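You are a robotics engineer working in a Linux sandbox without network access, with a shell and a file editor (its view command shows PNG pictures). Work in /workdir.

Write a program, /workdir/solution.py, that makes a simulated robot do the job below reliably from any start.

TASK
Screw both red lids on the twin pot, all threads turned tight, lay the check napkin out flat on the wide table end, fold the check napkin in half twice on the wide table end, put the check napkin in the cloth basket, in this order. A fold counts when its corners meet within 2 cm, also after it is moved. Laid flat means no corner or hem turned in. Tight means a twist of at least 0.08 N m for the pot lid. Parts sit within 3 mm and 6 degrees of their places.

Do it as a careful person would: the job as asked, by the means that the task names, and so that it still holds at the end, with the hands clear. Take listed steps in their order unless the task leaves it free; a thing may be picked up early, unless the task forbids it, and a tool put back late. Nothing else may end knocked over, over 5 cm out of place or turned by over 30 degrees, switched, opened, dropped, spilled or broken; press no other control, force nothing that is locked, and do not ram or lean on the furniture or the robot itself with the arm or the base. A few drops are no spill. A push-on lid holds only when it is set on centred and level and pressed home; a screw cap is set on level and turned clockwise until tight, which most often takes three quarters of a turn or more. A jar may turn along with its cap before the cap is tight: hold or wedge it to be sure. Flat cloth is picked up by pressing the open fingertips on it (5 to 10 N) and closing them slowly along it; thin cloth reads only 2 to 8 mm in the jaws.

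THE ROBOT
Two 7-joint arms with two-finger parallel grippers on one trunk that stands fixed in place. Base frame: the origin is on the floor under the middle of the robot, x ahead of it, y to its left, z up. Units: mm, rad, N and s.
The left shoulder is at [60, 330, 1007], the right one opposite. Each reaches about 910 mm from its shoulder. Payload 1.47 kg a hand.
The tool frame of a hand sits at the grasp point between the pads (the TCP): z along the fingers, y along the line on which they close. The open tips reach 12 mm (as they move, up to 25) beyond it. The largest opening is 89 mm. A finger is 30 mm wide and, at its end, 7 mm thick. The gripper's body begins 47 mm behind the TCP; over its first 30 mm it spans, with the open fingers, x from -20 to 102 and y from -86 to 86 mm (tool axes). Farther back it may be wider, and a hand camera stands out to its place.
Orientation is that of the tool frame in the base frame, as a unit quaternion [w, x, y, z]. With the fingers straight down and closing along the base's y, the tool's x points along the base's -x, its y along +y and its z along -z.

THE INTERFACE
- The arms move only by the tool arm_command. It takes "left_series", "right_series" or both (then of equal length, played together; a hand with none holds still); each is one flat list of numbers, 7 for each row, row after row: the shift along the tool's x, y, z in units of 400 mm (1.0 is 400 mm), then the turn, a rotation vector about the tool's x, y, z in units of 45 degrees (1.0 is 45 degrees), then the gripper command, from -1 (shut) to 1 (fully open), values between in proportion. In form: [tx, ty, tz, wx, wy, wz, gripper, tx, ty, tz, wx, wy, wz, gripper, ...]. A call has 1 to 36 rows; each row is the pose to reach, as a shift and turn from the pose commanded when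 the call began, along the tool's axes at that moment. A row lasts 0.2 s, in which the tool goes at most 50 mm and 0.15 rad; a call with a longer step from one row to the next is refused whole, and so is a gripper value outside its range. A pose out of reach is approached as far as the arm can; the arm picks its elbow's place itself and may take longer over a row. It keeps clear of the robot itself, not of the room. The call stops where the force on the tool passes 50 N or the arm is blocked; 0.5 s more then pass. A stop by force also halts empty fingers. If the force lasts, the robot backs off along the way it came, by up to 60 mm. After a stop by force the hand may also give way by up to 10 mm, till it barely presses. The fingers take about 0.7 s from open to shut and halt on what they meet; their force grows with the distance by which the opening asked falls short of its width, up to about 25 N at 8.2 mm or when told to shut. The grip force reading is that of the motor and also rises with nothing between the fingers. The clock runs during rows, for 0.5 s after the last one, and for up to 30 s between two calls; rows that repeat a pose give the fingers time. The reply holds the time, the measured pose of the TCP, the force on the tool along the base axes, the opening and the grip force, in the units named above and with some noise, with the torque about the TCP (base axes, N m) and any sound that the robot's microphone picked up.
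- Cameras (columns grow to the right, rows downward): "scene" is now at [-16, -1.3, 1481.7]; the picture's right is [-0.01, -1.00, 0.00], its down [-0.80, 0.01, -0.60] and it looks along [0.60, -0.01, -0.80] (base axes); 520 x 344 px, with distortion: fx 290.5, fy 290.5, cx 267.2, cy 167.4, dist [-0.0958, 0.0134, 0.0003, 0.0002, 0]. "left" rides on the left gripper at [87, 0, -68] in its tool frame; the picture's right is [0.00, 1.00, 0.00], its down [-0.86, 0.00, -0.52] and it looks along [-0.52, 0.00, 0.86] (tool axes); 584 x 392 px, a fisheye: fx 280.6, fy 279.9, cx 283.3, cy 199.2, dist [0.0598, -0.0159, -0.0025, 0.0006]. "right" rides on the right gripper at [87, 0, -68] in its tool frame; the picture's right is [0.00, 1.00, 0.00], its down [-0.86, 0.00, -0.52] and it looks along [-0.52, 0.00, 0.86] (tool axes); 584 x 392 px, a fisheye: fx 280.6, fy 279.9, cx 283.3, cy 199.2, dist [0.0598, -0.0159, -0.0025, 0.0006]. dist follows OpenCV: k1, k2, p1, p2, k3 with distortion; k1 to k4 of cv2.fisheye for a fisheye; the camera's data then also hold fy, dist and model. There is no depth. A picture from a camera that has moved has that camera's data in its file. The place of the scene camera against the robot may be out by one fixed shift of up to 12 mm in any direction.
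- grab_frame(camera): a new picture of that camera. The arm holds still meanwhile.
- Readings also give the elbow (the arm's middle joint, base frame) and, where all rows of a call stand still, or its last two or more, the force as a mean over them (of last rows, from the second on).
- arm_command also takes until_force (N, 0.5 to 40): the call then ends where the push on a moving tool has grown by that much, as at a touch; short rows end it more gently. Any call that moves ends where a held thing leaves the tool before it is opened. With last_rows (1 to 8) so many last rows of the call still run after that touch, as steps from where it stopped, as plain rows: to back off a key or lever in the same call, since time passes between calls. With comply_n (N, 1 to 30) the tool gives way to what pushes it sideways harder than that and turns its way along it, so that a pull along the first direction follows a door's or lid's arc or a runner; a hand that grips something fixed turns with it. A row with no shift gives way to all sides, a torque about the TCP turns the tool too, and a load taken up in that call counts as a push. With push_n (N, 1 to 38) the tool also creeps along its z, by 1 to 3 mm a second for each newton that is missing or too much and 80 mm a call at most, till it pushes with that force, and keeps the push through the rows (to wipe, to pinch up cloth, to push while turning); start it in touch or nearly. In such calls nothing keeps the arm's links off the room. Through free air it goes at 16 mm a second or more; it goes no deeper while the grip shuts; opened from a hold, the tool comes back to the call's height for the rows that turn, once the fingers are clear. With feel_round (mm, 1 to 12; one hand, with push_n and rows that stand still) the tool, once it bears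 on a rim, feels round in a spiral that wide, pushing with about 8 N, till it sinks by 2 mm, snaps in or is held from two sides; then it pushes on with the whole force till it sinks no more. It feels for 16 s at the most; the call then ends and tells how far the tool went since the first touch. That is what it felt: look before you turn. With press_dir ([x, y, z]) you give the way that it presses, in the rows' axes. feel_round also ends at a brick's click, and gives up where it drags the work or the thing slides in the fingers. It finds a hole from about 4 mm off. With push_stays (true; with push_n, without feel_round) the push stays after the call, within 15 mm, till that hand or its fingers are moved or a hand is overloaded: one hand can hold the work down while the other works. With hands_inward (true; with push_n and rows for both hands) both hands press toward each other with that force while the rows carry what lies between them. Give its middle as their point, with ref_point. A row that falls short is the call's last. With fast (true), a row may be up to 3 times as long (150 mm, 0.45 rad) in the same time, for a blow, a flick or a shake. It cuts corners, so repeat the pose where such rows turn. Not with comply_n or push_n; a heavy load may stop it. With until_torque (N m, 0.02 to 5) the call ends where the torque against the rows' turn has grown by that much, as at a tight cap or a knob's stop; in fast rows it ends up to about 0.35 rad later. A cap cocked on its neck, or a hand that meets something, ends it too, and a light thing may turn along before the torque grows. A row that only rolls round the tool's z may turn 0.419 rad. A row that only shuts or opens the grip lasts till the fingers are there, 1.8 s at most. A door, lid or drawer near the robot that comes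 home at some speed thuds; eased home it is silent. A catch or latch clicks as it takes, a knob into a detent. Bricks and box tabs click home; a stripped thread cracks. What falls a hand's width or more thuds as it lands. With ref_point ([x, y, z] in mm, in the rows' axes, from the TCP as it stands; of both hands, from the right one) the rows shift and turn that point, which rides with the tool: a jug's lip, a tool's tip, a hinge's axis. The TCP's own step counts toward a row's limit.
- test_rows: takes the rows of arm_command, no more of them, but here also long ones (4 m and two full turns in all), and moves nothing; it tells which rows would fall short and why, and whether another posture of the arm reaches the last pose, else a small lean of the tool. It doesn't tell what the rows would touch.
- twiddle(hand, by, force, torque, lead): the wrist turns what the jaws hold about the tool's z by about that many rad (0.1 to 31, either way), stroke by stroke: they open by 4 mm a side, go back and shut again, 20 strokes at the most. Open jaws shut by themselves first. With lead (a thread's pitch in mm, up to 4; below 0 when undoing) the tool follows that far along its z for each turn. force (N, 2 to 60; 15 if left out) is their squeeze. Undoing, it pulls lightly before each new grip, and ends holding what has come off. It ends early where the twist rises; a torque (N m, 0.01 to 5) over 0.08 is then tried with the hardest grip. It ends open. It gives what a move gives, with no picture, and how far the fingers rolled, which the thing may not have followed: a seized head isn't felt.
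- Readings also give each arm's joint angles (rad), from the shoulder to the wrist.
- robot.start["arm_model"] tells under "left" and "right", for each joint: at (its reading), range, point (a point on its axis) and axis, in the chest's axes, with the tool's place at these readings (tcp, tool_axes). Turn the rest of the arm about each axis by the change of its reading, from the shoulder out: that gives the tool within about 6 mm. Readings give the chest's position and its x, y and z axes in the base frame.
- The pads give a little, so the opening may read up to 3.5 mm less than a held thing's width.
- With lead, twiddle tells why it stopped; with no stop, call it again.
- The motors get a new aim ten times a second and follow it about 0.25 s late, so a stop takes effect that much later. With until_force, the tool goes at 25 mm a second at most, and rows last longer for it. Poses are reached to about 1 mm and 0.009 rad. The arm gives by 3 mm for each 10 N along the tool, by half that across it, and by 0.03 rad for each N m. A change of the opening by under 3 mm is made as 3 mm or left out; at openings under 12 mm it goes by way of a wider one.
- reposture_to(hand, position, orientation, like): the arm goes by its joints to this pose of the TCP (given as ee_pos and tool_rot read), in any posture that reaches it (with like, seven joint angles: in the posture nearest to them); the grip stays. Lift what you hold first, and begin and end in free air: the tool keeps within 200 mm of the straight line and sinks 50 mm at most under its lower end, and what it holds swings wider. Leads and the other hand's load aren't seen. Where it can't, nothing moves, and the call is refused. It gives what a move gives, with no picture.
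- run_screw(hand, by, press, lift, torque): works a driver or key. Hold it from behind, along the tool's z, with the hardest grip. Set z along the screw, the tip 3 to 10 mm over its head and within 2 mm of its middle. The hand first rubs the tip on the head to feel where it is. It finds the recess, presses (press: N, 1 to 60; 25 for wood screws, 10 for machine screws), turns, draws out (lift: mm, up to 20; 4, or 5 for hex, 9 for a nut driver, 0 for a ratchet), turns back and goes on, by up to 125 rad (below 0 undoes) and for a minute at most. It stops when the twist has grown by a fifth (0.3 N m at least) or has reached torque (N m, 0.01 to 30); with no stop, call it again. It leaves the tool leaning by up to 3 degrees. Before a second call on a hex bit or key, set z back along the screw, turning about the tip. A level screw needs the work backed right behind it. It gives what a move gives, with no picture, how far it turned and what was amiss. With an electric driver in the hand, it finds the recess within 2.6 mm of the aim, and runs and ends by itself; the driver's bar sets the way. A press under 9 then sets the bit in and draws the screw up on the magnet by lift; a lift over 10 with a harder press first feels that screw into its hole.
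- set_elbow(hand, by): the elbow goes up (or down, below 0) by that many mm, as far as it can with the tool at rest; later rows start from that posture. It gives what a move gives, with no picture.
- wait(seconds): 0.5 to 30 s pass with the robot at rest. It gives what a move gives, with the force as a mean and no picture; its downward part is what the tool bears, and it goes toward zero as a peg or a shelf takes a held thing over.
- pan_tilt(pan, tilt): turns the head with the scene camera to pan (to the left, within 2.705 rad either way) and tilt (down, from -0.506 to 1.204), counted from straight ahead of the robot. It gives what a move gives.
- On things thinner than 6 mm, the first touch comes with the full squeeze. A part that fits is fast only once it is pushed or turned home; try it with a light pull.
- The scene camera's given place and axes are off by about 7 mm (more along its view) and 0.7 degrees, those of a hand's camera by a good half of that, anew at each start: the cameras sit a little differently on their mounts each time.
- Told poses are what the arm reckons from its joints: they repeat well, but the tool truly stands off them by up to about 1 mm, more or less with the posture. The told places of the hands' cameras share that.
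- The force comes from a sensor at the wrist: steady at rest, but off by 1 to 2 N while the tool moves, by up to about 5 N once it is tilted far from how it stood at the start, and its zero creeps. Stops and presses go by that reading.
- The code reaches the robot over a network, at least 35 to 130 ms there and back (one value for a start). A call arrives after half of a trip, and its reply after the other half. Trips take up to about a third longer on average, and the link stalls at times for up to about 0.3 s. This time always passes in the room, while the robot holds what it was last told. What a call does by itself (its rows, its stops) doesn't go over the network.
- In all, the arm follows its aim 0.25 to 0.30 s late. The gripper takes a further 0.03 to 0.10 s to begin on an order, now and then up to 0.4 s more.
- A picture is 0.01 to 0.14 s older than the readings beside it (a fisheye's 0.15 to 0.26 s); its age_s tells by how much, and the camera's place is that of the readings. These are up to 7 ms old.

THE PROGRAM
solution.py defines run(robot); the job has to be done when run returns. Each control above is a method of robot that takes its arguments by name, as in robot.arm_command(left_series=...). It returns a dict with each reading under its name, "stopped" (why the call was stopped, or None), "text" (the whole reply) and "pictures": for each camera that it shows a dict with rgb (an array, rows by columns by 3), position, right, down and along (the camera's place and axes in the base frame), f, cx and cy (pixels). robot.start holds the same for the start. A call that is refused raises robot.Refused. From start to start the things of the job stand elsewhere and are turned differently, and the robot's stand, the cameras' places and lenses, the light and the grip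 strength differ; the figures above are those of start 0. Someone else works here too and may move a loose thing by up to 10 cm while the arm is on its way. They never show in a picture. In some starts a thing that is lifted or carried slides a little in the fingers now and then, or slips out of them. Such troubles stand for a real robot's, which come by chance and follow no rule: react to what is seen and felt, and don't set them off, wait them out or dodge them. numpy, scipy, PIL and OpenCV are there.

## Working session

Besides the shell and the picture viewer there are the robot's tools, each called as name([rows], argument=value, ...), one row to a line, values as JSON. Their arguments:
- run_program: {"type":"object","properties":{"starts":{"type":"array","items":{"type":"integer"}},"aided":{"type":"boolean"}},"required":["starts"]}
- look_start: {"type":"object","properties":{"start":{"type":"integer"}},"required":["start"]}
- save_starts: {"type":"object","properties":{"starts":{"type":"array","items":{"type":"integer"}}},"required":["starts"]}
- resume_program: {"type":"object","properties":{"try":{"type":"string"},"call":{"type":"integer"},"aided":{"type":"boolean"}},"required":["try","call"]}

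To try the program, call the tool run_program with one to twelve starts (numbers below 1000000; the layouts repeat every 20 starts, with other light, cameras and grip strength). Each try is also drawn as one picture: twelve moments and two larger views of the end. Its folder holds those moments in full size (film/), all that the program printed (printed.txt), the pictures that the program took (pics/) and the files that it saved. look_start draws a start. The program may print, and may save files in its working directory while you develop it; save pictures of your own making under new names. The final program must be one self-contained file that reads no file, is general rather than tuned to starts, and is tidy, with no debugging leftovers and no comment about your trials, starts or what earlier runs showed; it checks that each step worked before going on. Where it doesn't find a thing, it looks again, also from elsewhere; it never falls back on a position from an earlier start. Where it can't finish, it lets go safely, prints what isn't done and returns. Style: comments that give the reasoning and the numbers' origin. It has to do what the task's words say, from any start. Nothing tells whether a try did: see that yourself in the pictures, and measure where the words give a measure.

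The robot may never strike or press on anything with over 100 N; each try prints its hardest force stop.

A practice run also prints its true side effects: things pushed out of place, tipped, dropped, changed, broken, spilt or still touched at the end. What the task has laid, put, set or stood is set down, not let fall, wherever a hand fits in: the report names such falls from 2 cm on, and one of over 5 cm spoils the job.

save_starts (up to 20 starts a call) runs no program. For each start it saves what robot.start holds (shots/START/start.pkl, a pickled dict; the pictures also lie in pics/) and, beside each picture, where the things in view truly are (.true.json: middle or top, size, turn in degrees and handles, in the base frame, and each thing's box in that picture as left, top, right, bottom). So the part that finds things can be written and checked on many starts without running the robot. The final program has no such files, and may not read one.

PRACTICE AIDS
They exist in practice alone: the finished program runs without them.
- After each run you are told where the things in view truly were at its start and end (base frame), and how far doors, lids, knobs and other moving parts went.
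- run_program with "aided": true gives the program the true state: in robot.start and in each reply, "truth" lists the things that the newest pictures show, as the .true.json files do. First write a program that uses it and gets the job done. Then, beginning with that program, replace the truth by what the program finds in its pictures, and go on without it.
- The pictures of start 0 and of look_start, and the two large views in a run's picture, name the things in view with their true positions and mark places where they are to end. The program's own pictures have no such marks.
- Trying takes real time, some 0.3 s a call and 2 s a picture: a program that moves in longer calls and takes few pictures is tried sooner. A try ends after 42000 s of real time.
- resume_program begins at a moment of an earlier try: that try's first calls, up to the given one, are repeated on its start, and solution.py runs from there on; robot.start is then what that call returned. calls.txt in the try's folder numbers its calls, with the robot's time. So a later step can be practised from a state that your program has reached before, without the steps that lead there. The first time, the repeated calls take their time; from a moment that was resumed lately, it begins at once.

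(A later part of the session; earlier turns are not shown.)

```bash
cd /workdir; cat src/60_spread.py
```

```text
# ---------------------------------------------------------------- holding the napkin

AHEAD, LEFTWARD = np.array([1.0, 0.0]), np.array([0.0, 1.0])
ANY_WAY = heading(np.arange(0, 180, 15))
HELD = 0.7          # the jaws read 1.6 or more with cloth between them, and 0 without


def overview(body, layout):
    """The napkin from high over the gap, or from other sides if need be; the layout is renewed too."""
    centre = layout.spot(TABLE_DEPTH / 2)
    for hand, height, lean in (("right", 420, 20), ("left", 440, 20), ("right", 520, 28)):
        with suppress(Setback):
            view = body.look_at(hand, above(layout.spot(120), 0), height, lean=lean, alone=True)
            # A napkin that lies on the tray or in the basket may hide them; they then keep their places.
            with suppress(Setback):
                layout.survey(view, centre, (260, 560))
            # The floor is as pale as the napkin's white, so the plan begins behind the front edge.
            return Napkin(view, layout.spot(8 + 210), (210, 520))
    raise Setback("the napkin is nowhere in view")


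def close_look(body, hand, place, alone=False):
    """The napkin round that place, from straight above so that raised cloth isn't seen displaced."""
    return Napkin(body.look_at(hand, above(place, 0), 260, lean=12, alone=alone), place, 170)


def two_views(body, near, height, lean, floor=0.0):
    """The napkin near that place, seen with the camera turned toward the robot and away from it.

    A hand camera's tilt shifts what it sees by up to 10 mm; in the mean of the two views that cancels."""
    hand = "left" if near[1] > 60 else "right"
    back = np.clip(180 - 170 * SIDE[hand], *(arm_bearing(hand, near) + np.array([15, 345])))
    views = [body.look_at(hand, above(near, 0), height, *how, alone=True) for how in ((180, lean), (back, 0))]
    return [Napkin(view, near, (220, 330), TABLE_Z + floor + 2) for view in views]


def mean_corners(views):
    return np.mean([napkin.corners() for napkin in views], 0)


def check_held(body, *hands):
    if any(body.opening(hand) < HELD for hand in hands):
        raise Setback("the napkin is not in the fingers")


def touch_down(body, poses):
    """Bring the fingertips down to just over the cloth; from the basket's height on, by feel."""
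    def at(pose, height):
        return pose.shifted([0, 0, height - drawn_back(pose.opening)])

    body.move({hand: [leaning(hand, at(pose, 100)), at(pose, BASKET_HEIGHT + 10)] for hand, pose in poses.items()}, rows=2)
    if body.move({hand: [at(pose, 6)] for hand, pose in poses.items()}, step=5, until_force=8):
        raise Setback("a finger landed on something")


def pinch(body, poses, force=6):
    """Press the open fingertips on the cloth and close them slowly along it."""
    touch_down(body, poses)
    level = {hand: replace(pose, tip=np.array([*pose.tip[:2], body.pose(hand).tip[2]])) for hand, pose in poses.items()}
    body.move({hand: [pose, replace(pose, opening=0)] for hand, pose in level.items()}, rows=5, push_n=force)
    # Friction may hold the jaws ajar till they are off the table.
    body.move({hand: [body.pose(hand).shifted([0, 0, 8])] for hand in poses}, rows=3)
    check_held(body, *poses)


def carried(body, hand, place, height, yaw=None):
    """The hand with its fingertips there, upright or leaning ahead as far as reach demands."""
    pose = replace(body.pose(hand), tip=above(place, height), lean=(0.0, 0.0))
    return leaning(hand, pose if yaw is None else replace(pose, yaw=yaw), AHEAD)


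def carry_both(body, layout, span, stations, yaws=None, aside=0.0, **how):
    """Take both hands, span apart, through stations of (distance behind the front edge, height)."""
    body.move({hand: [carried(body, hand, layout.spot(behind, aside + side * span / 2), height, (yaws or {}).get(hand))
                      for behind, height in stations] for hand, side in SIDE.items()}, **how)
    check_held(body, *SIDE)


def hand_span(body):
    return distance(body.pose("left").tip, body.pose("right").tip)


def let_go(body, *hands, away=(0.0, 0.0)):
    """Open just enough to free the pleat, and rise off it."""
    body.grip(hands, PINCH + 14)
    body.move({hand: [leaning(hand, body.pose(hand).shifted([*away, 60]))] for hand in hands}, step=25)


def part_hands(body, *hands):
    """Hands that stand close move sideways first, or their cameras would meet as they turn."""
    if hands and hand_span(body) < 260:
        body.move({hand: [leaning(hand, body.pose(hand).shifted([0, 260 / len(hands) * SIDE[hand], 50]))] for hand in hands})


def put_down(body, layout):
    """Lay what is held on the middle of the table, and clear the hands away."""
    holding = [hand for hand in SIDE if body.asked[hand] == 0 and body.opening(hand) >= HELD]
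    empty = [hand for hand in SIDE if hand not in holding]
    if empty:
        let_go(body, *empty)
        part_hands(body, *empty)
        body.park(*empty)
    if holding:
        poses = {hand: body.pose(hand) for hand in holding}
        middle = np.mean([pose.tip for pose in poses.values()], 0)
        narrow = min(1.0, (layout.gap - 160) / hand_span(body))
        # Hands that stand close keep the lean that holds their wrists apart.
        close = hand_span(body) < 130
        body.move({hand: [leaning(hand, Pose(above(layout.spot(170) + narrow * (pose.tip - middle)[:2], height),
                                             pose.yaw, np.multiply(close, pose.lean)), AHEAD)
                          for height in (max(middle[2] - TABLE_Z, 70), 20)] for hand, pose in poses.items()}, step=25)
        let_go(body, *holding)
        part_hands(body, *holding)


def recover(body, layout, setback):
    """Say what went wrong and free the hands; a stop on the way leaves them less far to go."""
    print("napkin:", setback)
    for _ in range(3):
        with suppress(Setback):
            return put_down(body, layout)


# ---------------------------------------------------------------- spreading the napkin

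NEAR_HEM = 25.0     # where the spread napkin begins, behind the table's front edge
OVERHANG = 8.0      # the hem then hangs 50 mm over the edge; at 90 its weight would draw the napkin off
# Joint angles that hold a hand level with the elbow up. Left to itself it may swing 300 mm out to the side.
LEVEL_POSTURE = (0.5, 0.1, -0.5, 2.7, 2.0, 1.6, -2.8)


def hang(body, layout, behind, height, yaws=None):
    """Hang the napkin taut between the hands; returns how far apart they then are."""
    poses = {hand: body.pose(hand) for hand in SIDE}
    # Unless told otherwise the hands turn as the line between them does, so that the cloth isn't twisted.
    turn = 90 - bearing(poses["left"].tip - poses["right"].tip)
    yaws = {hand: np.clip(pose.yaw + turn, 70, 290) for hand, pose in poses.items()} | (yaws or {})
    carry_both(body, layout, hand_span(body) - 10, [(150, max(height, 220)), (behind, height)], yaws, step=35)
    carry_both(body, layout, DIAGONAL, [(behind, height)], step=5, until_force=1.5)
    return hand_span(body)


def pinch_tip(body, layout, hand, near, choose, closings, yaw=None):
    """Pinch the tip that choose picks from a close look near that place.

    With one fingertip on more layers than the other a pinch fails; it is then tried another way."""
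    for attempt in range(3):
        napkin = close_look(body, hand, near)
        near = choose(napkin)
        pose = napkin.pinch_near(layout, hand, near, closings, yaw, margin=2 + 4 * attempt)
        with suppress(Setback):
            return pinch(body, {hand: pose})
        let_go(body, hand)
        closings = heading(pose.yaw + np.arange(-45, 46, 15))
    raise Setback("the pinch takes no cloth")


def catch_lowest(body, layout, holder):
    """Hang the napkin from one hand, over the table, and shut the other on its lowest corner."""
    free = OTHER[holder]
    place, toward = np.array([max(layout.front + 100, 620), 0.0]), heading(-65 * SIDE[free])

    def level(tip, back, aside=0):
        return Pose(tip + [*aside * across(toward) - back * toward, 0], 180 + bearing(toward), 95 * toward, OPEN)

    held, height = body.pose(holder), 700
    body.move({holder: [leaning(holder, held.shifted([0, 0, 60])),
                        leaning(holder, Pose(above(place, height), np.clip(held.yaw, 120, 240)))],
               free: body.way_to(free, parked(free))}, step=35)
    body.reposture(free, level(above(place, 225), 150, -110 * SIDE[free]), LEVEL_POSTURE)
    for attempt in range(4):
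        views = []
        for aside in (-110, 110):
            body.go(free, level(above(place, 225), 150, aside * SIDE[free]), rest=3)
            views.append(body.look(free))
        corner, miss = lowest_corner(views, place, toward)
        check_held(body, holder)
        if corner is None:
            height -= 100
        elif miss < 20 + 6 * attempt and distance(corner[:2], place) < 130:
            body.go(free, level(corner + [0, 0, 6], 110), step=35)
            body.go(free, level(corner + [0, 0, 6], -25), step=20)
            body.grip([free], 0, rows=5)
            if body.opening(free) >= HELD:
                return
            body.go(free, level(corner, 150), step=25)
        # Turned, the napkin shows its corners from another side.
        body.go(holder, leaning(holder, Pose(above(place, max(height, 500)), (180, 110, 250, 180)[attempt])))
    raise Setback("the hanging napkin's corner can't be caught")


def swap_to_flap(body, layout):
    """Lay the stretched diagonal down, and move one hand on to the corner of the upper half.

    The halves hang together. Drawn over the front edge, their corners come last and lie out flat."""
    span = min(hand_span(body) - 40, layout.gap - 45)
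    carry_both(body, layout, span, [(-15, 290), (-15, 170), (215, 60), (275, BASKET_HEIGHT + 7)], aside=10, step=25, rest=2)
    flaps = Napkin(View(body.picture("scene")), layout.spot(150), (190, 290))
    grips = {hand: body.pose(hand).tip[:2] for hand in SIDE}
    middle = np.mean(list(grips.values()), 0)

    def flap_corner(napkin, hand):
        """On that hand's side, the point with the longest way round from grip to grip."""
        points = napkin.outline[SIDE[hand] * (napkin.outline[:, 1] - middle[1]) > 15]
        if not len(points):
            raise Setback("the halves don't lie out")
        return points[sum(np.linalg.norm(points - grip, axis=1) for grip in grips.values()).argmax()]

    corners = {hand: flap_corner(flaps, hand) for hand in SIDE}
    hems = {hand: unit(grips[OTHER[hand]] - corner) for hand, corner in corners.items()}
    hand = upper_half(flaps, np.mean(list(corners.values()), 0) + 85 * AHEAD)
    let_go(body, hand)
    pinch_tip(body, layout, hand, corners[hand], lambda napkin: flap_corner(napkin, hand),
              heading(bearing(hems[hand]) + np.array([90, 80, 100, 70, 110])), bearing(hems[hand]))
    return hand


def upper_half(flaps, overlap):
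    """Where the halves overlap, the checks run along the upper one's long hem, 30 degrees off the fold."""
    return max(SIDE, key=lambda hand: flaps.stripes(overlap, heading(-62 * SIDE[hand])))


def hangs_open(body):
    """Whether the head sees the whole napkin hang between the hands, with nothing slung over the hem."""
    axes = wall_axes(AHEAD)
    centre = axes @ (np.mean([body.pose(hand).tip for hand in SIDE], 0) - [0, 0, SHORT / 2])
    return Napkin(View(body.picture("scene")).turned(axes), centre, (190, 260), centre[2]).area > 0.75 * LONG * SHORT


def take_long_hem(body, layout, tip):
    """From a pinch near that place, end with the napkin hanging open by a long hem.

    What hangs lowest is always a corner, and from a corner it is the opposite one."""
    holder = "left" if tip[1] > layout.spot(0)[1] else "right"
    body.park(OTHER[holder])
    pinch_tip(body, layout, holder, tip, lambda napkin: min(napkin.tips(), key=lambda place: distance(place, tip)), ANY_WAY)
    for _ in range(4):
        catch_lowest(body, layout, holder)
        holder = OTHER[holder]
        # A caught corner leaves the jaws on the camera's side, which so must face the other hand.
        # Each grip lies 15 to 35 mm in from its corner.
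        if hang(body, layout, 150, 400, {hand: 180 - 90 * side for hand, side in SIDE.items()}) > DIAGONAL - 60:
            holder = swap_to_flap(body, layout)
            span = hang(body, layout, 260, SHORT + 20, {OTHER[holder]: 180 + 90 * SIDE[holder]})
            if LONG - 90 < span < LONG + 10 and hangs_open(body):
                return
        body.grip([OTHER[holder]], OPEN)
    raise Setback("found no long hem")


def take_near_hem(body, layout, napkin):
    """Pinch the two near corners of a napkin that is spread already."""
    ends = dict(zip(("left", "right"), napkin.corners()))
    along = unit(ends["left"] - ends["right"])
    square = heading(bearing(across(along)) + np.array([0, -10, 10]))
    pinch(body, {hand: napkin.pinch_near(layout, hand, end, square, 180 + 90 * SIDE[hand]) for hand, end in ends.items()})
    hang(body, layout, 260, SHORT + 20)


def lay_back(body, layout):
    """Draw the hanging napkin toward the robot, till the pinched hem can hang over the front edge."""
    span = hand_span(body) - 6
    carry_both(body, layout, span, [(315, SHORT + 5)], step=35, rest=2)
    carry_both(body, layout, span, [(255, 228), (195, 195), (40, 60), (-OVERHANG, 20)], step=22)
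    let_go(body, *SIDE, away=(-10, 0))


def draw_out(body, layout, napkin):
    """Press near the far corners and slide them to their places; the near hem trails over the edge."""
    far = dict(zip(("right", "left"), napkin.corners()[2:]))
    along = unit(far["left"] - far["right"])
    half = min(distance(*far.values()) + 24, LONG + 8) / 2
    ends = {hand: pinch_pose(layout, hand, layout.spot(NEAR_HEM + SHORT - 24, side * (half - 60)), LEFTWARD, yaw=180)
            for hand, side in SIDE.items()}
    starts = {hand: replace(end, tip=np.array([*far[hand] - 60 * SIDE[hand] * along + 24 * across(along), end.tip[2]]))
              for hand, end in ends.items()}
    touch_down(body, starts)
    slide(body, {hand: (ends[hand].tip - starts[hand].tip)[:2] for hand in SIDE})


def slide(body, shifts):
    """Press the fingertips on the cloth under them and slide it over the table, which has less friction."""
    body.move({hand: [body.pose(hand), body.pose(hand).shifted([*shift, 0])] for hand, shift in shifts.items()},
              rows=5, step=8, push_n=5.5)
    body.move({hand: [leaning(hand, body.pose(hand).shifted([0, 0, 50]))] for hand in shifts}, step=25)


def is_flat(napkin):
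    """A hem turned in is a strip of 20 mm or more, and so is the gap at a corner turned in."""
    misfit = np.abs(side_lengths(napkin.corners()) - [LONG, SHORT, LONG, SHORT])
    return napkin.area > 0.96 * LONG * SHORT and misfit.max() < 15 and napkin.corner_gaps().max() < 15


def spread(body, layout):
    """Work from any heap to a napkin that lies open, and return its middle."""
    step, draws = None, 0
    for _ in range(20):
        try:
            napkin = overview(body, layout)
            corners = napkin.corners()
            if draws and corners[2:, 0].min() < layout.front + NEAR_HEM + SHORT - 14:
                draws -= 1
                draw_out(body, layout, napkin)
                continue
            if is_flat(napkin) and corners[:, 0].min() > layout.front + 10:
                return napkin.middle
            draws = 0
            if step is take_long_hem and napkin.area > 0.85 * LONG * SHORT:
                step = take_near_hem
                take_near_hem(body, layout, napkin)
            else:
                step = take_long_hem
                # Of a napkin that lies folded, the far right corner is a loose one.
                take_long_hem(body, layout, corners[2] if napkin.corner_gaps().max() < 15 else napkin.tips()[0])
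            lay_back(body, layout)
            draws = 2
        except Setback as setback:
            recover(body, layout, setback)
            draws = 0
    raise Setback("the napkin doesn't come to lie flat")


def skew(corners):
    """By how much the diagonal from the near left corner is the longer one."""
    return distance(corners[0], corners[2]) - distance(corners[1], corners[3])


def corner_press(layout, hand, corner, inward):
    """The shut hand with the lowest part of its fingertips on that corner, or as near as leaves room to slide."""
    for by, (closing, yaw) in product((7, 12, 17, 22), ((AHEAD, 180 + 90 * SIDE[hand]), (LEFTWARD, 180))):
        with suppress(Setback):
            place = corner + [7, by] * inward
            lean = pinch_pose(layout, hand, place, closing, 0, yaw).lean
            tilt = np.hypot(*lean)
            pose = pinch_pose(layout, hand, place + 12 * lean / max(tilt, 10), closing, 0, yaw)
            if (tilt == 0 or closing is LEFTWARD) and layout.has_room(pose.shifted([0, -6 * inward[1], 0])):
                return pose
    raise Setback("no room to press a corner")


def iron(body, layout, corners, tucked, ends, stretch):
    """Press two opposite corners flat, and then slide each that far outward.

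    A tip that stands up is brushed outward. One that is tucked down props up a little tent,
    which is pressed inward so that the tip stays where it is."""
    paths, shifts = {}, {}
    for hand, index in ends.items():
        inward = np.sign(corners.mean(0) - corners[index])
        press = corner_press(layout, hand, corners[index], inward)
        first, second = ((-3, 12), (6, 3)) if tucked[index] else ((12, 6), (-1, 4))
        paths[hand] = [press.shifted([*by * inward, height]) for by, height in (first, second)]
        shifts[hand] = stretch * unit(corners[index] - corners.mean(0)) - 6 * tucked[index] * inward
    touch_down(body, {hand: path[0].shifted([0, 0, -6]) for hand, path in paths.items()})
    body.move({hand: path[1:] for hand, path in paths.items()}, rows=4)
    slide(body, shifts)


def smooth(body, layout, middle):
    """Make the open napkin square and its corners flat, and return the corners.

    The weave keeps some skew from hanging by a diagonal, and the tips keep their creases:
    a curled one would turn in as the hem lands in a fold."""
    diagonals = [{"left": 0, "right": 2}, {"left": 3, "right": 1}]
    for attempt in range(4):
        views = two_views(body, middle, 410, 0)
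        corners = mean_corners(views)
        # Each corner is judged in the view from across the napkin, where only a tent looks blunt:
        # 25 to 28 wide over a tip that is tucked in, 16 to 21 over one that only points down.
        widths = np.array([views[index // 2].bluntness(corner) for index, corner in enumerate(corners)])
        longer, shorter = diagonals if skew(corners) > 0 else diagonals[::-1]
        if attempt and abs(skew(corners)) < 5 + 2 * attempt and widths.max() < 23:
            return corners
        if attempt < 3:
            if not attempt or widths[list(longer.values())].max() >= 23:
                iron(body, layout, corners, widths > 16, longer, 0)
            # As one diagonal grows, the other shrinks by as much.
            iron(body, layout, corners, widths > 16, shorter, 1 + abs(skew(corners)) / 4)
    raise Setback("a corner doesn't come to lie flat")
```

```bash
cd /workdir; cat src/50_napvision.py src/80_basket.py src/90_main.py src/35_survey.py
```

```text
# ---------------------------------------------------------------- seeing the napkin

PINCH = 32.0    # opening before a pinch: it gathers a pleat half as high


class Napkin:
    """The napkin's outline as one view shows it."""

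    def __init__(self, view, centre, half, z=TABLE_Z + 2):
        self.plan = Plan(view, centre, half, z)
        self.mask = cloth_mask(self.plan)
        self.area = self.plan.area(self.mask)
        if self.area < 50 * 50:
            raise Setback("the napkin is not in view")
        contour = max(cv2.findContours(self.mask.astype(np.uint8), cv2.RETR_EXTERNAL, cv2.CHAIN_APPROX_NONE)[0], key=len)
        self.outline = self.plan.xy[contour[:, 0, 1], contour[:, 0, 0]]
        self.middle = self.plan.xy[self.mask].mean(0)

    def extreme(self, direction):
        return self.outline[(self.outline @ direction).argmax()]

    def tips(self):
        """The outline's pointed places, sharpest first: a free corner has a quarter of cloth round it."""
        share = self.plan.at(self.plan.mean(self.mask | ~self.plan.seen, np.ones_like(self.mask), 7), self.outline)
        found = []
        for index in np.argsort(share):
            if (not found or share[index] < 0.42) and all(distance(self.outline[index], other) > 45 for other in found):
                found.append(self.outline[index])
        return found

    def corners(self):
        """Where the outline's four straight sides meet: near left, near right, far right, far left."""
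        box = cv2.boxPoints(cv2.minAreaRect(self.outline.astype(np.float32))).astype(float)
        box = box[np.argsort([-bearing(corner - box.mean(0)) % 360 for corner in box])][[2, 1, 0, 3]]
        lines = []
        for start, end, opposite in zip(box, np.roll(box, -1, 0), np.roll(box, -2, 0)):
            along = (self.outline - start) @ (end - start) / distance(start, end) ** 2
            inward = (self.outline - end) @ (opposite - end) / distance(opposite, end) ** 2
            side = self.outline[(np.abs(along - 0.5) < 0.42) & (inward < 0.4)]
            if len(side) < 20:
                return box
            line = cv2.fitLine(side.astype(np.float32), cv2.DIST_HUBER, 1.0, 0.01, 0.01).ravel()
            lines.append([*across(line[:2]), across(line[:2]) @ line[2:]])
        pairs = np.stack([np.roll(lines, 1, 0), lines], 1)
        return np.linalg.solve(pairs[..., :2], pairs[..., 2:])[..., 0]

    def stripes(self, place, direction):
        """How strongly the checks round that place repeat along and across that direction."""
        plan = self.plan
        # A window of about one check's radius tells directions some 10 degrees apart.
        window = np.exp(-((plan.xy - place) ** 2).sum(-1) / (2 * 24 ** 2)) * plan.shrunk(self.mask, 4)
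        swing = window * (plan.blueness - plan.mean(plan.blueness, self.mask, 12))
        return sum(abs((swing * np.exp(2j * np.pi * plan.xy @ way / CHECK)).sum()) ** 2
                   for way in (direction, across(direction)))

    def corner_gaps(self):
        """How far the cloth stays from each of its corners."""
        return np.linalg.norm(self.outline - self.corners()[:, None], axis=2).min(1)

    def bluntness(self, corner):
        """The outline's width 3 mm in from its end at that corner; blur makes it 10 for a sharp one."""
        outward = unit(np.sign(corner - self.middle))
        reach = self.outline @ outward
        return np.ptp(self.outline[reach > reach.max() - 3] @ across(outward))

    def pinch_near(self, layout, hand, goal, closings, yaw=None, margin=2):
        """The pinch nearest to goal, along one of these directions, with both fingertips wholly on cloth."""
        places = goal + np.moveaxis(np.mgrid[-70:71:2, -70:71:2], 0, -1).reshape(-1, 2)
        places = places[np.argsort(np.linalg.norm(places - goal, axis=1))]
        cloth, options = self.plan.shrunk(self.mask, margin), []
        for closing in closings:
            pads = np.array([side * (PINCH / 2 + depth) * closing + width * across(closing) for side in (1, -1)
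                             for depth in (0, FINGER_THICKNESS) for width in np.linspace(-0.5, 0.5, 5) * FINGER_WIDTH])
            fits = places[self.plan.at(cloth, places[:, None] + pads).min(1) > 0.5]
            for place in np.concatenate([fits[:20], fits[20::25]]):
                with suppress(Setback):
                    pose = pinch_pose(layout, hand, place, closing, yaw=yaw)
                    # A leaning finger holds with its corner only: 3 degrees count as a millimetre.
                    options.append((distance(place, goal) + np.hypot(*pose.lean) / 3, pose))
                    break
        if not options:
            raise Setback("no place to pinch the napkin")
        return min(options, key=lambda option: option[0])[1]


def side_lengths(corners):
    """Of the near, right, far and left side."""
    return np.linalg.norm(corners - np.roll(corners, -1, 0), axis=1)


def lowest_corner(views, place, toward):
    """Where the sight lines to the lowest yellow of the napkin that hangs over that place meet.

    Also returns by how much they miss each other: two low corners may each be lowest in one view."""
    axes = wall_axes(toward)
    # From 215 mm up, the sight lines pass over the basket and all else that is tan.
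    centre, sights = axes @ above(place, 335), []
    for view in views:
        plan = Plan(view.turned(axes), centre, (120, 200), centre[2])
        yellow = plan.opened(pale(plan) & (plan.blueness < -0.35) & (plan.redness > -0.05), 4)
        points = plan.xy[yellow & best_patch(plan.closed(yellow, 22), yellow)]
        if len(points) < 200:
            return None, np.inf
        lowest = points[points[:, 0] < points[:, 0].min() + 5].mean(0)
        sights.append(unit(np.array([*lowest, centre[2]]) @ axes - view.place))
    apart = views[1].place - views[0].place
    lengths = np.linalg.lstsq(np.transpose([sights[0], -sights[1]]), apart, rcond=None)[0]
    ends = [view.place + length * sight for view, length, sight in zip(views, lengths, sights)]
    return np.mean(ends, 0), distance(*ends)


def pinch_pose(layout, hand, place, closing, opening=PINCH, yaw=None):
    """The hand on the table at that place, turned near that yaw or else with its camera to the left.

    Both fingertips must touch, so the hand may lean only about the line on which they close."""
    turn = arm_bearing(hand, place)
    outward = across(closing) * np.sign(across(closing) @ heading(turn))
    first = jaw_yaw(closing, 225 + turn if yaw is None else yaw)
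    for yaw in (first, first - 180, first + 180):
        for lean in range(0, 46, 2):
            pose = Pose(above(place, FINGER_WIDTH / 2 * np.sin(np.radians(lean))), yaw, lean * outward, opening)
            if within_reach(hand, pose):
                if 10 < yaw - turn < 350 and layout.has_room(pose):
                    return pose
                break
    raise Setback("no room or reach for a pinch")


# ---------------------------------------------------------------- the basket

BASKET_WALL = 7.0    # from the outside of the basket's rim to the inside of its flared wall, half way up
NOSE = 24.0          # opening for the bite on a folded napkin's crest


def find_basket(body, layout):
    """The basket's middle and its long axis, pointing left, from its rim seen from above."""
    guess = layout.basket.mean(0)
    plan = Plan(body.look_at("left", above(guess, BASKET_HEIGHT), 330, lean=15), guess, (190, 250), TABLE_Z + BASKET_HEIGHT)
    tan = basket_cells(plan) & (plan.xy[..., 0] > layout.front - 10)
    tan = best_patch(plan.opened(ndimage.binary_fill_holes(tan), 40))
    if plan.area(tan) < 0.8 * BASKET_SIZE.prod():
        raise Setback("the basket is not in full view")
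    box = cv2.boxPoints(cv2.minAreaRect(plan.xy[tan].astype(np.float32))).astype(float)
    axis = unit(max(box[1] - box[0], box[2] - box[1], key=np.linalg.norm))
    return box.mean(0), axis * np.sign(axis[1])


def shove(body, hand, wall, by, height):
    """Push the wall at that place by so much along y, with two fingers side by side so that it turns square."""
    onward = np.sign(by) * LEFTWARD
    touching = wall - FINGER_WIDTH / 2 * onward
    touch_down(body, {hand: leaning(hand, Pose(above(touching - 25 * onward, height - 6), 270, opening=50))})
    pose = body.pose(hand)
    body.go(hand, replace(pose, tip=np.array([*touching + by * LEFTWARD, pose.tip[2]])), step=6)
    body.go(hand, *(leaning(hand, body.pose(hand).shifted([*-10 * onward, rise])) for rise in (0, 90)), step=25)


def make_room(body, layout):
    """Move the basket and the tray apart if the gap is too narrow for the napkin and the fingers at its hems.

    Each may end 50 mm out of place, and the pot may have crept 11 on its tray already."""
    lacking = LONG + 70 - layout.gap
    if lacking > 8:
        middle, _ = find_basket(body, layout)
        shove(body, "left", middle + (BASKET_SIZE[0] / 2 - BASKET_WALL) * LEFTWARD, min(lacking, 38), 16)
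        body.park("left")
    if lacking > 38 + 8:
        edge = np.array([(layout.tray[:, 0].min() + layout.tray[:, 0].max()) / 2, layout.tray[:, 1].max()])
        shove(body, "right", edge, -min(lacking - 38, 28), 4)


def take_crest(body, layout, corners):
    """Pinch the very nose of the second crest; a wider bite would draw the top layer along.

    The hand gives way to the hind finger as it closes. A bite that misses shifts nothing."""
    near_left, near_right, far_right, far_left = corners
    onward = unit(near_left + far_left - near_right - far_right)
    for past in (1, -3, -7):    # where the leading pad comes down, counted from the outline
        grip = pinch_pose(layout, "left", (near_left + far_left) / 2 + (past - NOSE / 2) * onward, onward, NOSE, yaw=180)
        touch_down(body, {"left": grip.shifted([0, 0, 4])})
        pose = body.pose("left")
        with suppress(Setback):
            body.go("left", pose, replace(pose.shifted([*-NOSE / 4 * onward, 0]), opening=0), rows=6, push_n=2)
            body.go("left", body.pose("left").shifted([*12 * onward, 14]), rows=3)
            check_held(body, "left")
            return body.pose("left")
        body.grip(["left"], NOSE)
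    raise Setback("the folded napkin's crest can't be taken")


def put_in_basket(body, layout, corners):
    """Draw the folded napkin by its crest over the rim into the basket, and return the basket's middle.

    Kept low, the layers lie on each other all the way; hanging free, they would slip apart."""
    middle, axis = find_basket(body, layout)
    grip = take_crest(body, layout, corners)
    # The path runs a little near the robot, which keeps the four loose corners off the far wall.
    wall = middle - (BASKET_SIZE[0] / 2 - 4) * axis + 8 * across(axis) - grip.tip[:2]
    carry(body, {"left": Pose(grip.tip, jaw_yaw(axis, 180))},
          [(wall + travel * axis, height, 0) for travel, height in ((-30, 50), (90, 50), (185, 30), (219, 12))],
          step=16, rest=2)
    body.grip(["left"], 20)
    body.go("left", leaning("left", body.pose("left").shifted([0, 0, 70]), AHEAD), step=15)
    return middle


# ---------------------------------------------------------------- the job

ROUNDS = 5
# The task allows 20 mm between the corners; the rest is for what the pictures don't tell.
STRIP_LIMIT, PACKET_LIMIT = 15.0, 16.0


def find_layout(body):
    """The table as the head sees it, else as a hand does. The head ends looking at the table."""
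    layout = Layout()
    body.park(*SIDE)
    body.robot.pan_tilt(pan=0.0, tilt=0.92)
    for camera in ("scene", *SIDE):
        with suppress(Setback):
            view = (View(body.picture(camera)) if camera == "scene"
                    else body.look_at(camera, above((600, 0), 0), 480, lean=24, alone=True))
            layout.survey(view, (620, 0), (380, 850))
            return layout
    raise Setback("the table with the tray and the basket is not in view")


def require(what, error, limit):
    if error > limit:
        raise Setback(f"{what} the corners lie some {error:.0f} mm apart")


def stow_napkin(body, layout, slack):
    """One round from spreading to the basket, with every result measured."""
    fold_lengthwise(body, layout, smooth(body, layout, spread(body, layout)))
    strip = measure(body, layout.spot(NEAR_HEM + SHORT / 4))
    require("after the first fold", strip_error(strip), STRIP_LIMIT + slack)
    fold_crosswise(body, layout, strip)
    packet = measure(body, layout.spot(NEAR_HEM + SHORT / 4, 70))
    require("after the second fold", packet_error(packet), PACKET_LIMIT + slack)
    packet = measure(body, put_in_basket(body, layout, packet), BASKET_FLOOR + 2)
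    if min(depth_in(layout.basket, corner) for corner in packet) < -5:
        raise Setback("the napkin doesn't lie inside the basket")
    require("in the basket", packet_error(packet), PACKET_LIMIT + 3 + slack)


def do_napkin(body, layout):
    overview(body, layout)
    make_room(body, layout)
    for done in range(ROUNDS):
        try:
            # Each round is a little less strict, since a near miss is likelier to count than not.
            return stow_napkin(body, layout, slack=1.5 * done)
        except Setback as setback:
            recover(body, layout, setback)
    raise Setback("no round came out right")


def run(robot):
    body, undone = Body(robot), ["screwing the lids on", "folding the napkin into the basket"]
    try:
        layout = find_layout(body)
        for step in (screw_lids, do_napkin):
            step(body, layout)
            undone.pop(0)
        print("done")
    except Setback as setback:
        print(f"not done: {'; '.join(undone)} ({setback})")
    with suppress(Setback):
        body.park(*SIDE)


# ---------------------------------------------------------------- seeing the table

def pale(plan):
    """Cells of the napkin's or the basket's colours: neither red, green, blue nor black."""
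    return plan.seen & (np.abs(plan.redness - 0.07) < 0.3) & (plan.blueness < 0.12) & (plan.rgb[..., 1] > 28)


def cloth_mask(plan):
    """The cells that show the napkin; none if it isn't in view."""
    light = pale(plan)
    inner = plan.shrunk(light, 3)
    # The checks swing the blueness by 0.05 to 0.2 (root mean square), the basket's weave by under 0.02.
    swing = plan.mean(plan.blueness, inner, 2) - plan.mean(plan.blueness, inner, 10)
    yellow = inner & (plan.blueness < -0.45) & (swing < -0.04) & (plan.mean(swing ** 2, inner, 10) > 0.06 ** 2)
    if plan.area(yellow) < 300:
        return np.zeros_like(light)
    # The napkin's white and yellow share one tint, and the basket's is 0.09 redder. The blurred
    # border with the table is redder too, so it is taken back in afterward.
    tint = plan.redness + 0.16 * plan.blueness
    own = light & (plan.mean(tint, light, 1.5) < np.median(tint[yellow]) + 0.045)
    # No part of the napkin is farther than a check and a half from yellow, unlike floor and robot.
    own = plan.opened(own & plan.grown(yellow, 22), 5)
    return ndimage.binary_fill_holes(best_patch(plan.closed(light & plan.grown(own, 3), 4), yellow))


def footprint(plan, mask, height):
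    """The outline on the table of an upright thing that high, from its silhouette in a plan."""
    low = cv2.convexHull(plan.xy[mask].astype(np.float32))[:, 0]
    high = plan.view.onto(np.column_stack([low, np.full(len(low), plan.z)]), plan.z + height)
    _, shared = cv2.intersectConvexConvex(low, high.astype(np.float32))
    return (low if shared is None else shared[:, 0]).astype(float)


def basket_cells(plan):
    return pale(plan) & (plan.blueness < -0.22) & ~plan.grown(cloth_mask(plan), 6)


def tray_cells(plan, within):
    green = plan.opened(within & plan.seen & (plan.redness < -0.3) & (plan.blueness < -0.1), 4)
    return green & best_patch(plan.closed(green, 90))    # the pot, 72 wide, splits the tray in two


def depth_in(outline, place):
    """How far inside an outline a place lies; negative outside."""
    return cv2.pointPolygonTest(np.float32(outline), tuple(map(float, place)), True)


class Layout:
    """What stands where on the table: the tray toward the right hand, the basket toward the left."""

    def __init__(self):
        self.front = None                  # x of the table's front edge
        self.tray = self.basket = None     # footprints
        self.pot = []                      # the middles of its necks

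    def survey(self, view, centre, half):
        plan = Plan(view, centre, half, TABLE_Z, 2.0)
        wood = plan.opened(plan.seen & (plan.redness > 0.6), 12)
        if plan.area(wood) < 200 * 200:
            raise Setback("the table is not in view")
        # The lower third of the columns' first wood: fingers or cloth hide the edge in some of them.
        front = float(np.percentile(plan.xy[wood.argmax(0), 0, 0][wood.any(0)], 35))
        top = plan.inside(plan.xy[wood]) & (np.abs(plan.xy[..., 0] - front - TABLE_DEPTH / 2) < TABLE_DEPTH / 2 + 15)
        green = tray_cells(plan, top)
        tan = best_patch(plan.opened(top & basket_cells(plan), 24))
        if plan.area(green) < 70 * 70 or plan.area(tan) < 100 * 100:
            raise Setback("the tray or the basket is not in view")
        self.front = front
        self.tray, self.basket = footprint(plan, green, TRAY_HEIGHT), footprint(plan, tan, BASKET_HEIGHT)

    @property
    def gap(self):
        return self.basket[:, 1].min() - self.tray[:, 1].max()

    def spot(self, behind, aside=0.0):
        """The place that far behind the front edge and to the left of the gap's middle."""
        return np.array([self.front + behind, self.tray[:, 1].max() + self.gap / 2 + aside])

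    def has_room(self, pose):
        """Whether a hand can come down there: on the table, off the walls of tray and basket, off the pot."""
        def shadow(xs, splay, heights):
            points = [(x, side * (pose.opening / 2 + splay), -z) for x in xs for side in (1, -1) for z in heights]
            return cv2.convexHull(np.float32(pose.tip + pose.rotation.apply(points))[:, :2].copy())[:, 0]

        def off_walls(outline, splay, height):
            fingers = shadow((-20, 20), splay, (0, height))
            return (not cv2.intersectConvexConvex(fingers, np.float32(outline))[0]
                    or all(depth_in(outline, point) > 8 for point in fingers))

        # The fingers' backs splay out as they rise. The knuckles and the camera begin 72 mm up,
        # a little lower than the pot's lids.
        return (shadow((-15, 15), 9, [0])[:, 0].min() > self.front - 4
                and off_walls(self.tray, 15, TRAY_HEIGHT) and off_walls(self.basket, 33, BASKET_HEIGHT)
                and all(depth_in(shadow((-22, 104), 44, [72]), neck) < -LID_RADIUS - 5 for neck in self.pot))
```

```bash
cd /workdir; cat dev/hook.py dev/i1.py dev/full.py dev/rb.sh dev/build.sh dev/fan.py dev/snap.py dev/top.sh dev/step.sh
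```

```text
# ======== DEV HOOK (not part of the final program)
import pickle, time as _time
np.set_printoptions(suppress=True, linewidth=220, precision=1)
_LOG=[]; _N=[0]; _T0=_time.time()
def log(*a):
    if not _LOG: _LOG.append(open('log.txt','w'))
    _print(*a,file=_LOG[0],flush=True)
_print=print
def print(*a): _print(*a); log('PRINT',*a)
def truth(b,name): return [t for t in b.readings.get('truth') or [] if t['name']==name]
def tline(b):
    if not b.readings.get('truth'): return ''
    if getattr(b,'stage','lids')=='lids':
        return ' | '+' '.join(f"{t['name'][-3:]}{[int(v) for v in t['centre']]}{t['yaw']:.0f}/{t['tilt']}".replace(' ','') for t in b.readings['truth'] if 'pot' in t['name'] and 'tray' not in t['name'])
    t=truth(b,'check napkin')
    return f" | {np.array(t[0]['own_corners']).astype(int).tolist()} top{t[0]['top_z']:.0f} o{t[0]['lies_open']}".replace(', ',',') if t else ''
_send=Body.send
def send(b,series,options):
    r=_send(b,series,options); _N[0]+=1; s=f"#{_N[0]} t={b.readings['clock']:.1f} "
    for h in series:
        p=b.pose(h); g=series[h][-1]
        s+=f"{h[0].upper()}{np.round(p.tip-[0,0,720],1).tolist() if p.tip[2]<735 else np.round(p.tip-[0,0,720]).astype(int).tolist()} y{p.yaw:.0f} l{np.round(p.lean).astype(int).tolist()} e{distance(p.tip,g.tip):.1f} op{b.opening(h)} F{b.force(h).tolist()} tz{b.twist(h)} j={np.round(b.readings[h+'_joint angles'],1).tolist()} ".replace(', ',',')
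    snd=[l for l in b.readings['text'].split('\n') if 'sound' in l or 'heard' in l or 'short' in l]
    log(s,options or '',('ASKED' if 'asked' in r else r[:200]) if r else '',snd or '',tline(b).strip()); return r
Body.send=send
_pic=Body.picture
def picture(b,camera):
    r=b.robot.grab_frame(camera=camera); _N[0]+=1
    if 'truth' in r: b.readings['truth']=r['truth']
    p=r['pictures'][camera]
    pickle.dump({'pic':p,'readings':{k:v for k,v in b.readings.items() if k not in('pictures','arm_model')},'mount':b.mount,'camera':camera},open(f'v{_N[0]:03d}_{camera}.pkl','wb'))
    log(f'#{_N[0]} pic',camera); return p
Body.picture=picture
_init=Body.__init__
def init(b,robot):
    _init(b,robot)
    if not hasattr(robot,'_w'):
        robot._w=1; f=robot.reposture_to
        def g(**k):
            _N[0]+=1; h=k['hand']
            try: r=f(**k)
            except robot.Refused as e: log(f'#{_N[0]} reposture REFUSED',e); raise
            log(f'#{_N[0]} t={r["clock"]:.1f} reposture',h,b.readings[h+'_joint angles'],r[h+'_joint angles'],r['stopped'] or ''); return r
        robot.reposture_to=g
    for h in SIDE:
        if b.readings[h+'_finger_force']>8: b.asked[h]=0 if b.opening(h)<20 else 45
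Body.__init__=init

def start(robot):
    b=Body(robot); b.stage='nap'; L=Layout()
    if robot.start['clock']<0.1:
        b.park('left','right'); robot.pan_tilt(pan=0,tilt=0.92); _N[0]+=1
        L.survey(View(b.picture('scene')),(620,0),(380,850))
        for p in truth(b,'twin pot'): L.pot=[np.array(p['centre'][:2])+s*41*heading(p['yaw']) for s in (1,-1)]
    else:
        key=robot.start['clock']; STATE=min(STATES,key=lambda s:distance(s['key'],key)); b.n=STATE['n']; log('STATE',b.n)
        L.front,L.tray,L.basket,*pot=map(np.array,STATE['L']); L.pot=list(pot[0]) if pot else []
        b.mount={h:np.array(m) for h,m in STATE['mount'].items()}; b.mount_fit={h:1 for h in SIDE}
    return b,L
def keep(b,L): pickle.dump({'L':(L.front,L.tray.round(1).tolist(),L.basket.round(1).tolist(),np.round(L.pot,1).tolist()),'mount':{h:m.tolist() for h,m in b.mount.items()}},open('state.pkl','wb'))
def report(n):
    c=n.corners(); log('SEEN',c.round().astype(int).tolist(),'sides',side_lengths(c).round().astype(int).tolist(),'gaps',n.corner_gaps().round().astype(int).tolist(),'area',round(n.area/LONG/SHORT,3),'skew',round(skew(c)))
_ov=overview
def overview(b,L):
    n=_ov(b,L); keep(b,L); log('gap',round(L.gap),L.spot(0).round()); report(n); return n
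def _named(f):
    def g(*a,**k):
        log('>>',f.__name__); return f(*a,**k)
    return g
for _k in 'swap_to_flap catch_lowest take_long_hem take_near_hem lay_back draw_out put_down fold_lengthwise fold_crosswise put_in_basket make_room iron smooth take_crest'.split(): globals()[_k]=_named(globals()[_k])
def spreadof(b):
    t=truth(b,'check napkin')
    if t:
        c=np.array(t[0]['own_corners']); return np.linalg.norm(c[:,None]-c,axis=2).round(1)[np.triu_indices(4,1)].tolist()
_le=lid_edge
def lid_edge(v,p):
    r=_le(v,p); log('edge',round(r,1)); return r
_hi=home_in
def home_in(*a):
    r=_hi(*a); log('home',np.round(r,1)); return r
_hang=hang
def hang(b,*a):
    r=_hang(b,*a); t=truth(b,'check napkin'); s=''
    if t:
        c=np.array(t[0]['own_corners'])
        for h in SIDE:
            d=np.linalg.norm(c-b.pose(h).tip,axis=1); s+=f' {h[0]}:c{d.argmin()}@{d.min():.0f}'
    log('HANG',round(r),s); return r
_pn=Napkin.pinch_near
def _pn2(n,L,hand,goal,*a,**k):
    r=_pn(n,L,hand,goal,*a,**k); log('GOAL',hand,np.round(goal).astype(int).tolist(),'->',np.round(r.tip[:2]).astype(int).tolist(),round(r.yaw)); return r
Napkin.pinch_near=_pn2
_lc=lowest_corner
def lowest_corner(*a):
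    r=_lc(*a); log('LOWEST',None if r[0] is None else np.round(r[0]).astype(int).tolist(),np.round(r[1])); return r
_uh=upper_half
def upper_half(f,o):
    r=_uh(f,o); log('UPPER',r,round(np.log(f.stripes(o,heading(-62))/f.stripes(o,heading(62))),1)); return r
_ho=hangs_open
def hangs_open(b):
    r=_ho(b); log('OPEN',r); return r
def cs(b): return np.array(truth(b,'check napkin')[0]['own_corners']) if truth(b,'check napkin') else None
_ms=measure; _L=[]
def measure(b,near,*a):
    r=_ms(b,near,*a)
    t=truth(b,'check napkin')
    log('MEAS',r.round().astype(int).tolist(),side_lengths(r).astype(float).round(1).tolist(),'strip',round(strip_error(r),1),'packet',round(packet_error(r),1))
    if t: log('TRUE',np.array(t[0]['own_corners']).astype(int).tolist(),spreadof(b),'top',t[0]['top_z'],t[0]['lies_open'])
    return r
_dn=do_napkin
def do_napkin(b,L):
    b.stage='nap'; log('NAPKIN t',b.readings['clock'],round(_time.time()-_T0)); return _dn(b,L)
_tv=two_views
def two_views(b,near,height,*a):
    r=_tv(b,near,height,*a)
    if height==410:
        c=mean_corners(r); own=cs(b); s=''
        if own is not None:
            o=np.array([own[np.linalg.norm(own[:,:2]-p,axis=1).argmin()] for p in c]); off=np.median(o[:,:2]-c,0)
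            s=' '.join(f"c{np.linalg.norm(own[:,:2]-c[k],axis=1).argmin()}:in{(o[k,:2]-off-c[k])@unit(np.sign(c.mean(0)-c[k])):.0f}z{o[k,2]-720:.0f}" for k in range(4))+f' off{off.round()} tskew {skew(o[:,:2]):.0f}'
        log('FLAT blunt',[int(r[k//2].bluntness(c[k])) for k in range(4)],'skew',round(skew(c)),side_lengths(c).round().astype(int).tolist(),s)
    return r
_pc=plan_crosswise
def plan_crosswise(*a):
    g,s=_pc(*a); log('PLAN',{h:np.round(p.lean).tolist() for h,p in g.items()},round(s)); return g,s
def run(robot):
    b,L=start(robot)
    try:
        mid=L.spot(NEAR_HEM+SHORT/2)
        fold_lengthwise(b,L,smooth(b,L,mid))
        strip=measure(b,L.spot(NEAR_HEM+SHORT/4))
        fold_crosswise(b,L,strip)
        packet=measure(b,L.spot(NEAR_HEM+SHORT/4,70))
    except Setback as e: print(e)
ROUNDS=2
_run=run
def run(robot):
    f=robot.pan_tilt
    def g(**k): _N[0]+=1; return f(**k)
    robot.pan_tilt=g
    _run(robot); print('real',round(_time.time()-_T0))
#!/bin/bash
# rb.sh 'RUN:CALL RUN:CALL' dev/x.py : build for resumes of those runs (state picked by the clock)
cd /workdir; python3 - "$1" > /tmp/state.py <<'P'
import pickle,glob,sys,numpy as np
S=[]
for a in sys.argv[1].split():
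    r,c=a.split(':'); r='runs/'+r; s=pickle.load(open(r+'/state.pkl','rb'))
    t=[float(l.split()[1]) for l in open(r+'/calls.txt') if l.split()[0]==c][0]
    S.append({'n':int(r.split('start')[1]),'key':t,'L':(float(s['L'][0]),*[np.round(x,1).tolist() for x in s['L'][1:]]),'mount':{h:np.array(m).tolist() for h,m in s['mount'].items()}})
print('STATES='+repr(S))
print([(s['n'],s['key']) for s in S],file=sys.stderr)
P
shift; dev/build.sh dev/hook.py /tmp/state.py "$@"
#!/bin/bash
cd /workdir; cat src/*.py "$@" > solution.py; python3 -m py_compile solution.py && rm -rf __pycache__
exec(open('/workdir/dev/t.py').read())
import re,sys
def phase(n,place,along):
    p=n.plan; d=p.xy-place
    w=np.exp(-(d@along)**2/(2*24**2)-(d@across(along))**2/(2*12**2))*p.shrunk(n.mask,4)
    sw=w*(p.blueness-p.mean(p.blueness,n.mask,14))
    return (sw*np.exp(2j*np.pi*(d@along)/CHECK)).sum()
for f in sorted(glob.glob('/workdir/runs/'+sys.argv[1]+'/log.txt')):
    L=open(f).read().split('\n')
    for i,l in enumerate(L):
        if l.startswith('>> fold_crosswise'):
            pics=[re.match(r'#(\d+) pic (\w+)',x) for x in L[:i]]; pics=[m for m in pics if m][-2:]
            mv=[x for x in L[i:i+14] if re.match(r'#\d+ t=\S+ [LR]\[',x)]
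            if len(mv)<7 or 'short' in mv[1] or len(pics)<2: continue
            tips=lambda x:np.array([eval(m) for m in re.findall(r'[LR](\[[^]]*\]) y',x)])[:,:2]
            cor=lambda x:np.array(eval(re.search(r'\| (\[\[.*\]\])',x)[1]),float)
            vs=[view_of(f[:-7]+f'v{int(m[1]):03d}_{m[2]}.pkl') for m in pics]; t=tr(vs[1],'check napkin')[0]
            ns=[Napkin(v,t['centre'],(220,330)) for v in vs]; c=np.mean([n.corners() for n in ns],0)
            T=tips(mv[1]); T2=tips(mv[2]); own=cor(mv[0]); left=own[:,1]>own[:,1].mean()
            hang=cor(mv[4]); lay=cor(mv[6])
            ax=unit(c[0]+c[3]-c[1]-c[2]); mid=(c[2]+c[3]-c[0]-c[1])/2
            pat=[]; ph=[]
            for n in ns:
                cc=n.corners(); o=(cc.mean(0)-c.mean(0)); far=c.mean(0)+o-48*across(ax); near=c.mean(0)+o+48*across(ax)
                a,b=phase(n,far,ax),phase(n,near,ax); pat.append(np.angle(a/b)/2/np.pi*CHECK/96); ph.append(np.angle(a+b)/2/np.pi*CHECK)
            perp=bearing(ax)-90
            print(f.split('/')[-2][-2:],'pinch-perp %5.1f (after %5.1f) mid-perp %5.1f'%(bearing(T[0]-T[1])-perp,bearing(T2[0]-T2[1])-perp,bearing(mid)-perp),'pat-perp',np.degrees(pat).round(1),'white at',np.round(ph,1),
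              'fanhang %5.1f fanlay %5.1f'%(hang[left,0].mean()-hang[~left,0].mean(),lay[left,0].mean()-lay[~left,0].mean()),'dy',(lay[left,1].round()-lay[~left,1].mean()).round(),'pin off %.1f'%((T.mean(0)-c.mean(0))@ax),re.findall(r'op(\S+)',mv[3]))
import sys,re
exec(open('/workdir/dev/t.py').read())
# snap.py RUN cols hand w h scale: crops round that hand's fingertips
r='runs/'+sys.argv[1]; L=open(r+'/log.txt').read().split('\n'); ims=[]; w,h,sc=int(sys.argv[4]),int(sys.argv[5]),float(sys.argv[6])
for i,l in enumerate(L):
    if l.startswith('SNAP'):
        m=re.match(r'#(\d+) pic (\w+)',L[i+1]); v=view_of(f'{r}/v{int(m[1]):03d}_{m[2]}.pkl')
        u=v.project(above(v.b.pose(sys.argv[3]).tip,14)).astype(int)
        im=np.pad(v.rgb,((200,200),(200,200),(0,0)))[u[1]+200-h:u[1]+200+h,u[0]+200-w:u[0]+200+w,::-1]
        if v.axes[1][2]>0: im=im[::-1,::-1]
        im=cv2.resize((255*(im/255.)**0.7).astype(np.uint8),None,fx=sc,fy=sc,interpolation=cv2.INTER_CUBIC); cv2.putText(im,l[5:],(3,12),0,0.45,(255,255,0)); ims.append(im)
grid(ims,int(sys.argv[2]))
#!/bin/bash
# top.sh RUN: step outline
awk '/^#/{n=$1} /^>>/{printf "%s%s ",$2,n} /^HANG/{printf "[%s %s %s] ",$2,$3,$4} /^FLAT|^PLAN/{s=$0; gsub(/, /,",",s); printf "\n  %s ",s} /^OPEN/{printf "%s ",$2} /^PRINT/{printf "\n   !! %s %s\n",n,substr($0,7,90)} /^SEEN/{match($0,/sides.*/); s=substr($0,RSTART+6); gsub(/, /,",",s); printf "\n  {%s} ",s} /^MEAS/{match($0,/\]\] .*/); s=substr($0,RSTART+3); gsub(/, /,",",s); printf "\n  M %s ",s} /^TRUE/{s=substr($0,6); gsub(/, /,",",s); sub(/ \[[0-9.,]*\] top/," top",s); printf "T %s ",s}' /workdir/runs/$1/log.txt | sed -E 's/(\.[0-9])[0-9]{6,}/\1/g; s/ strip [0-9]{3}\.[0-9]//; s/ packet [0-9]{3}\.[0-9]//; s/take_long_hem/LONG/g; s/catch_lowest/catch/g; s/swap_to_flap/swap/g; s/take_near_hem/NEAR/g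; s/lay_back#[0-9]*//g'; echo
#!/bin/bash
# step.sh RUN STEP NTH LINES : log lines of the NTH occurrence of a step (joints and forces dropped unless J=1)
awk -v s="$2" -v k="${3:-1}" '$1==">>"&&$2==s{n++} n>=k&&/^#/{print}' /workdir/runs/$1/log.txt | grep -v " pic \|reposture" | head -${4:-8} | sed 's/ tz[-0-9.]*//g; s/ t=[0-9.]*//; s/{[^}]*}//; s/ top[0-9]*//; s/ l\[0,0\]//g; s/ e[0-5]\.[0-9]//g' | { [ -n "$F" ] && cat || sed 's/ F\[[^]]*\]//g'; } | { [ -n "$J" ] && cat || sed 's/ j=\[[^]]*\]//g'; } | sed 's/  */ /g' | awk '{ i=index($0,"|"); if(i){ t=substr($0,i); if(t==last) $0=substr($0,1,i-1); last=t }; print }' | cut -c1-260
```

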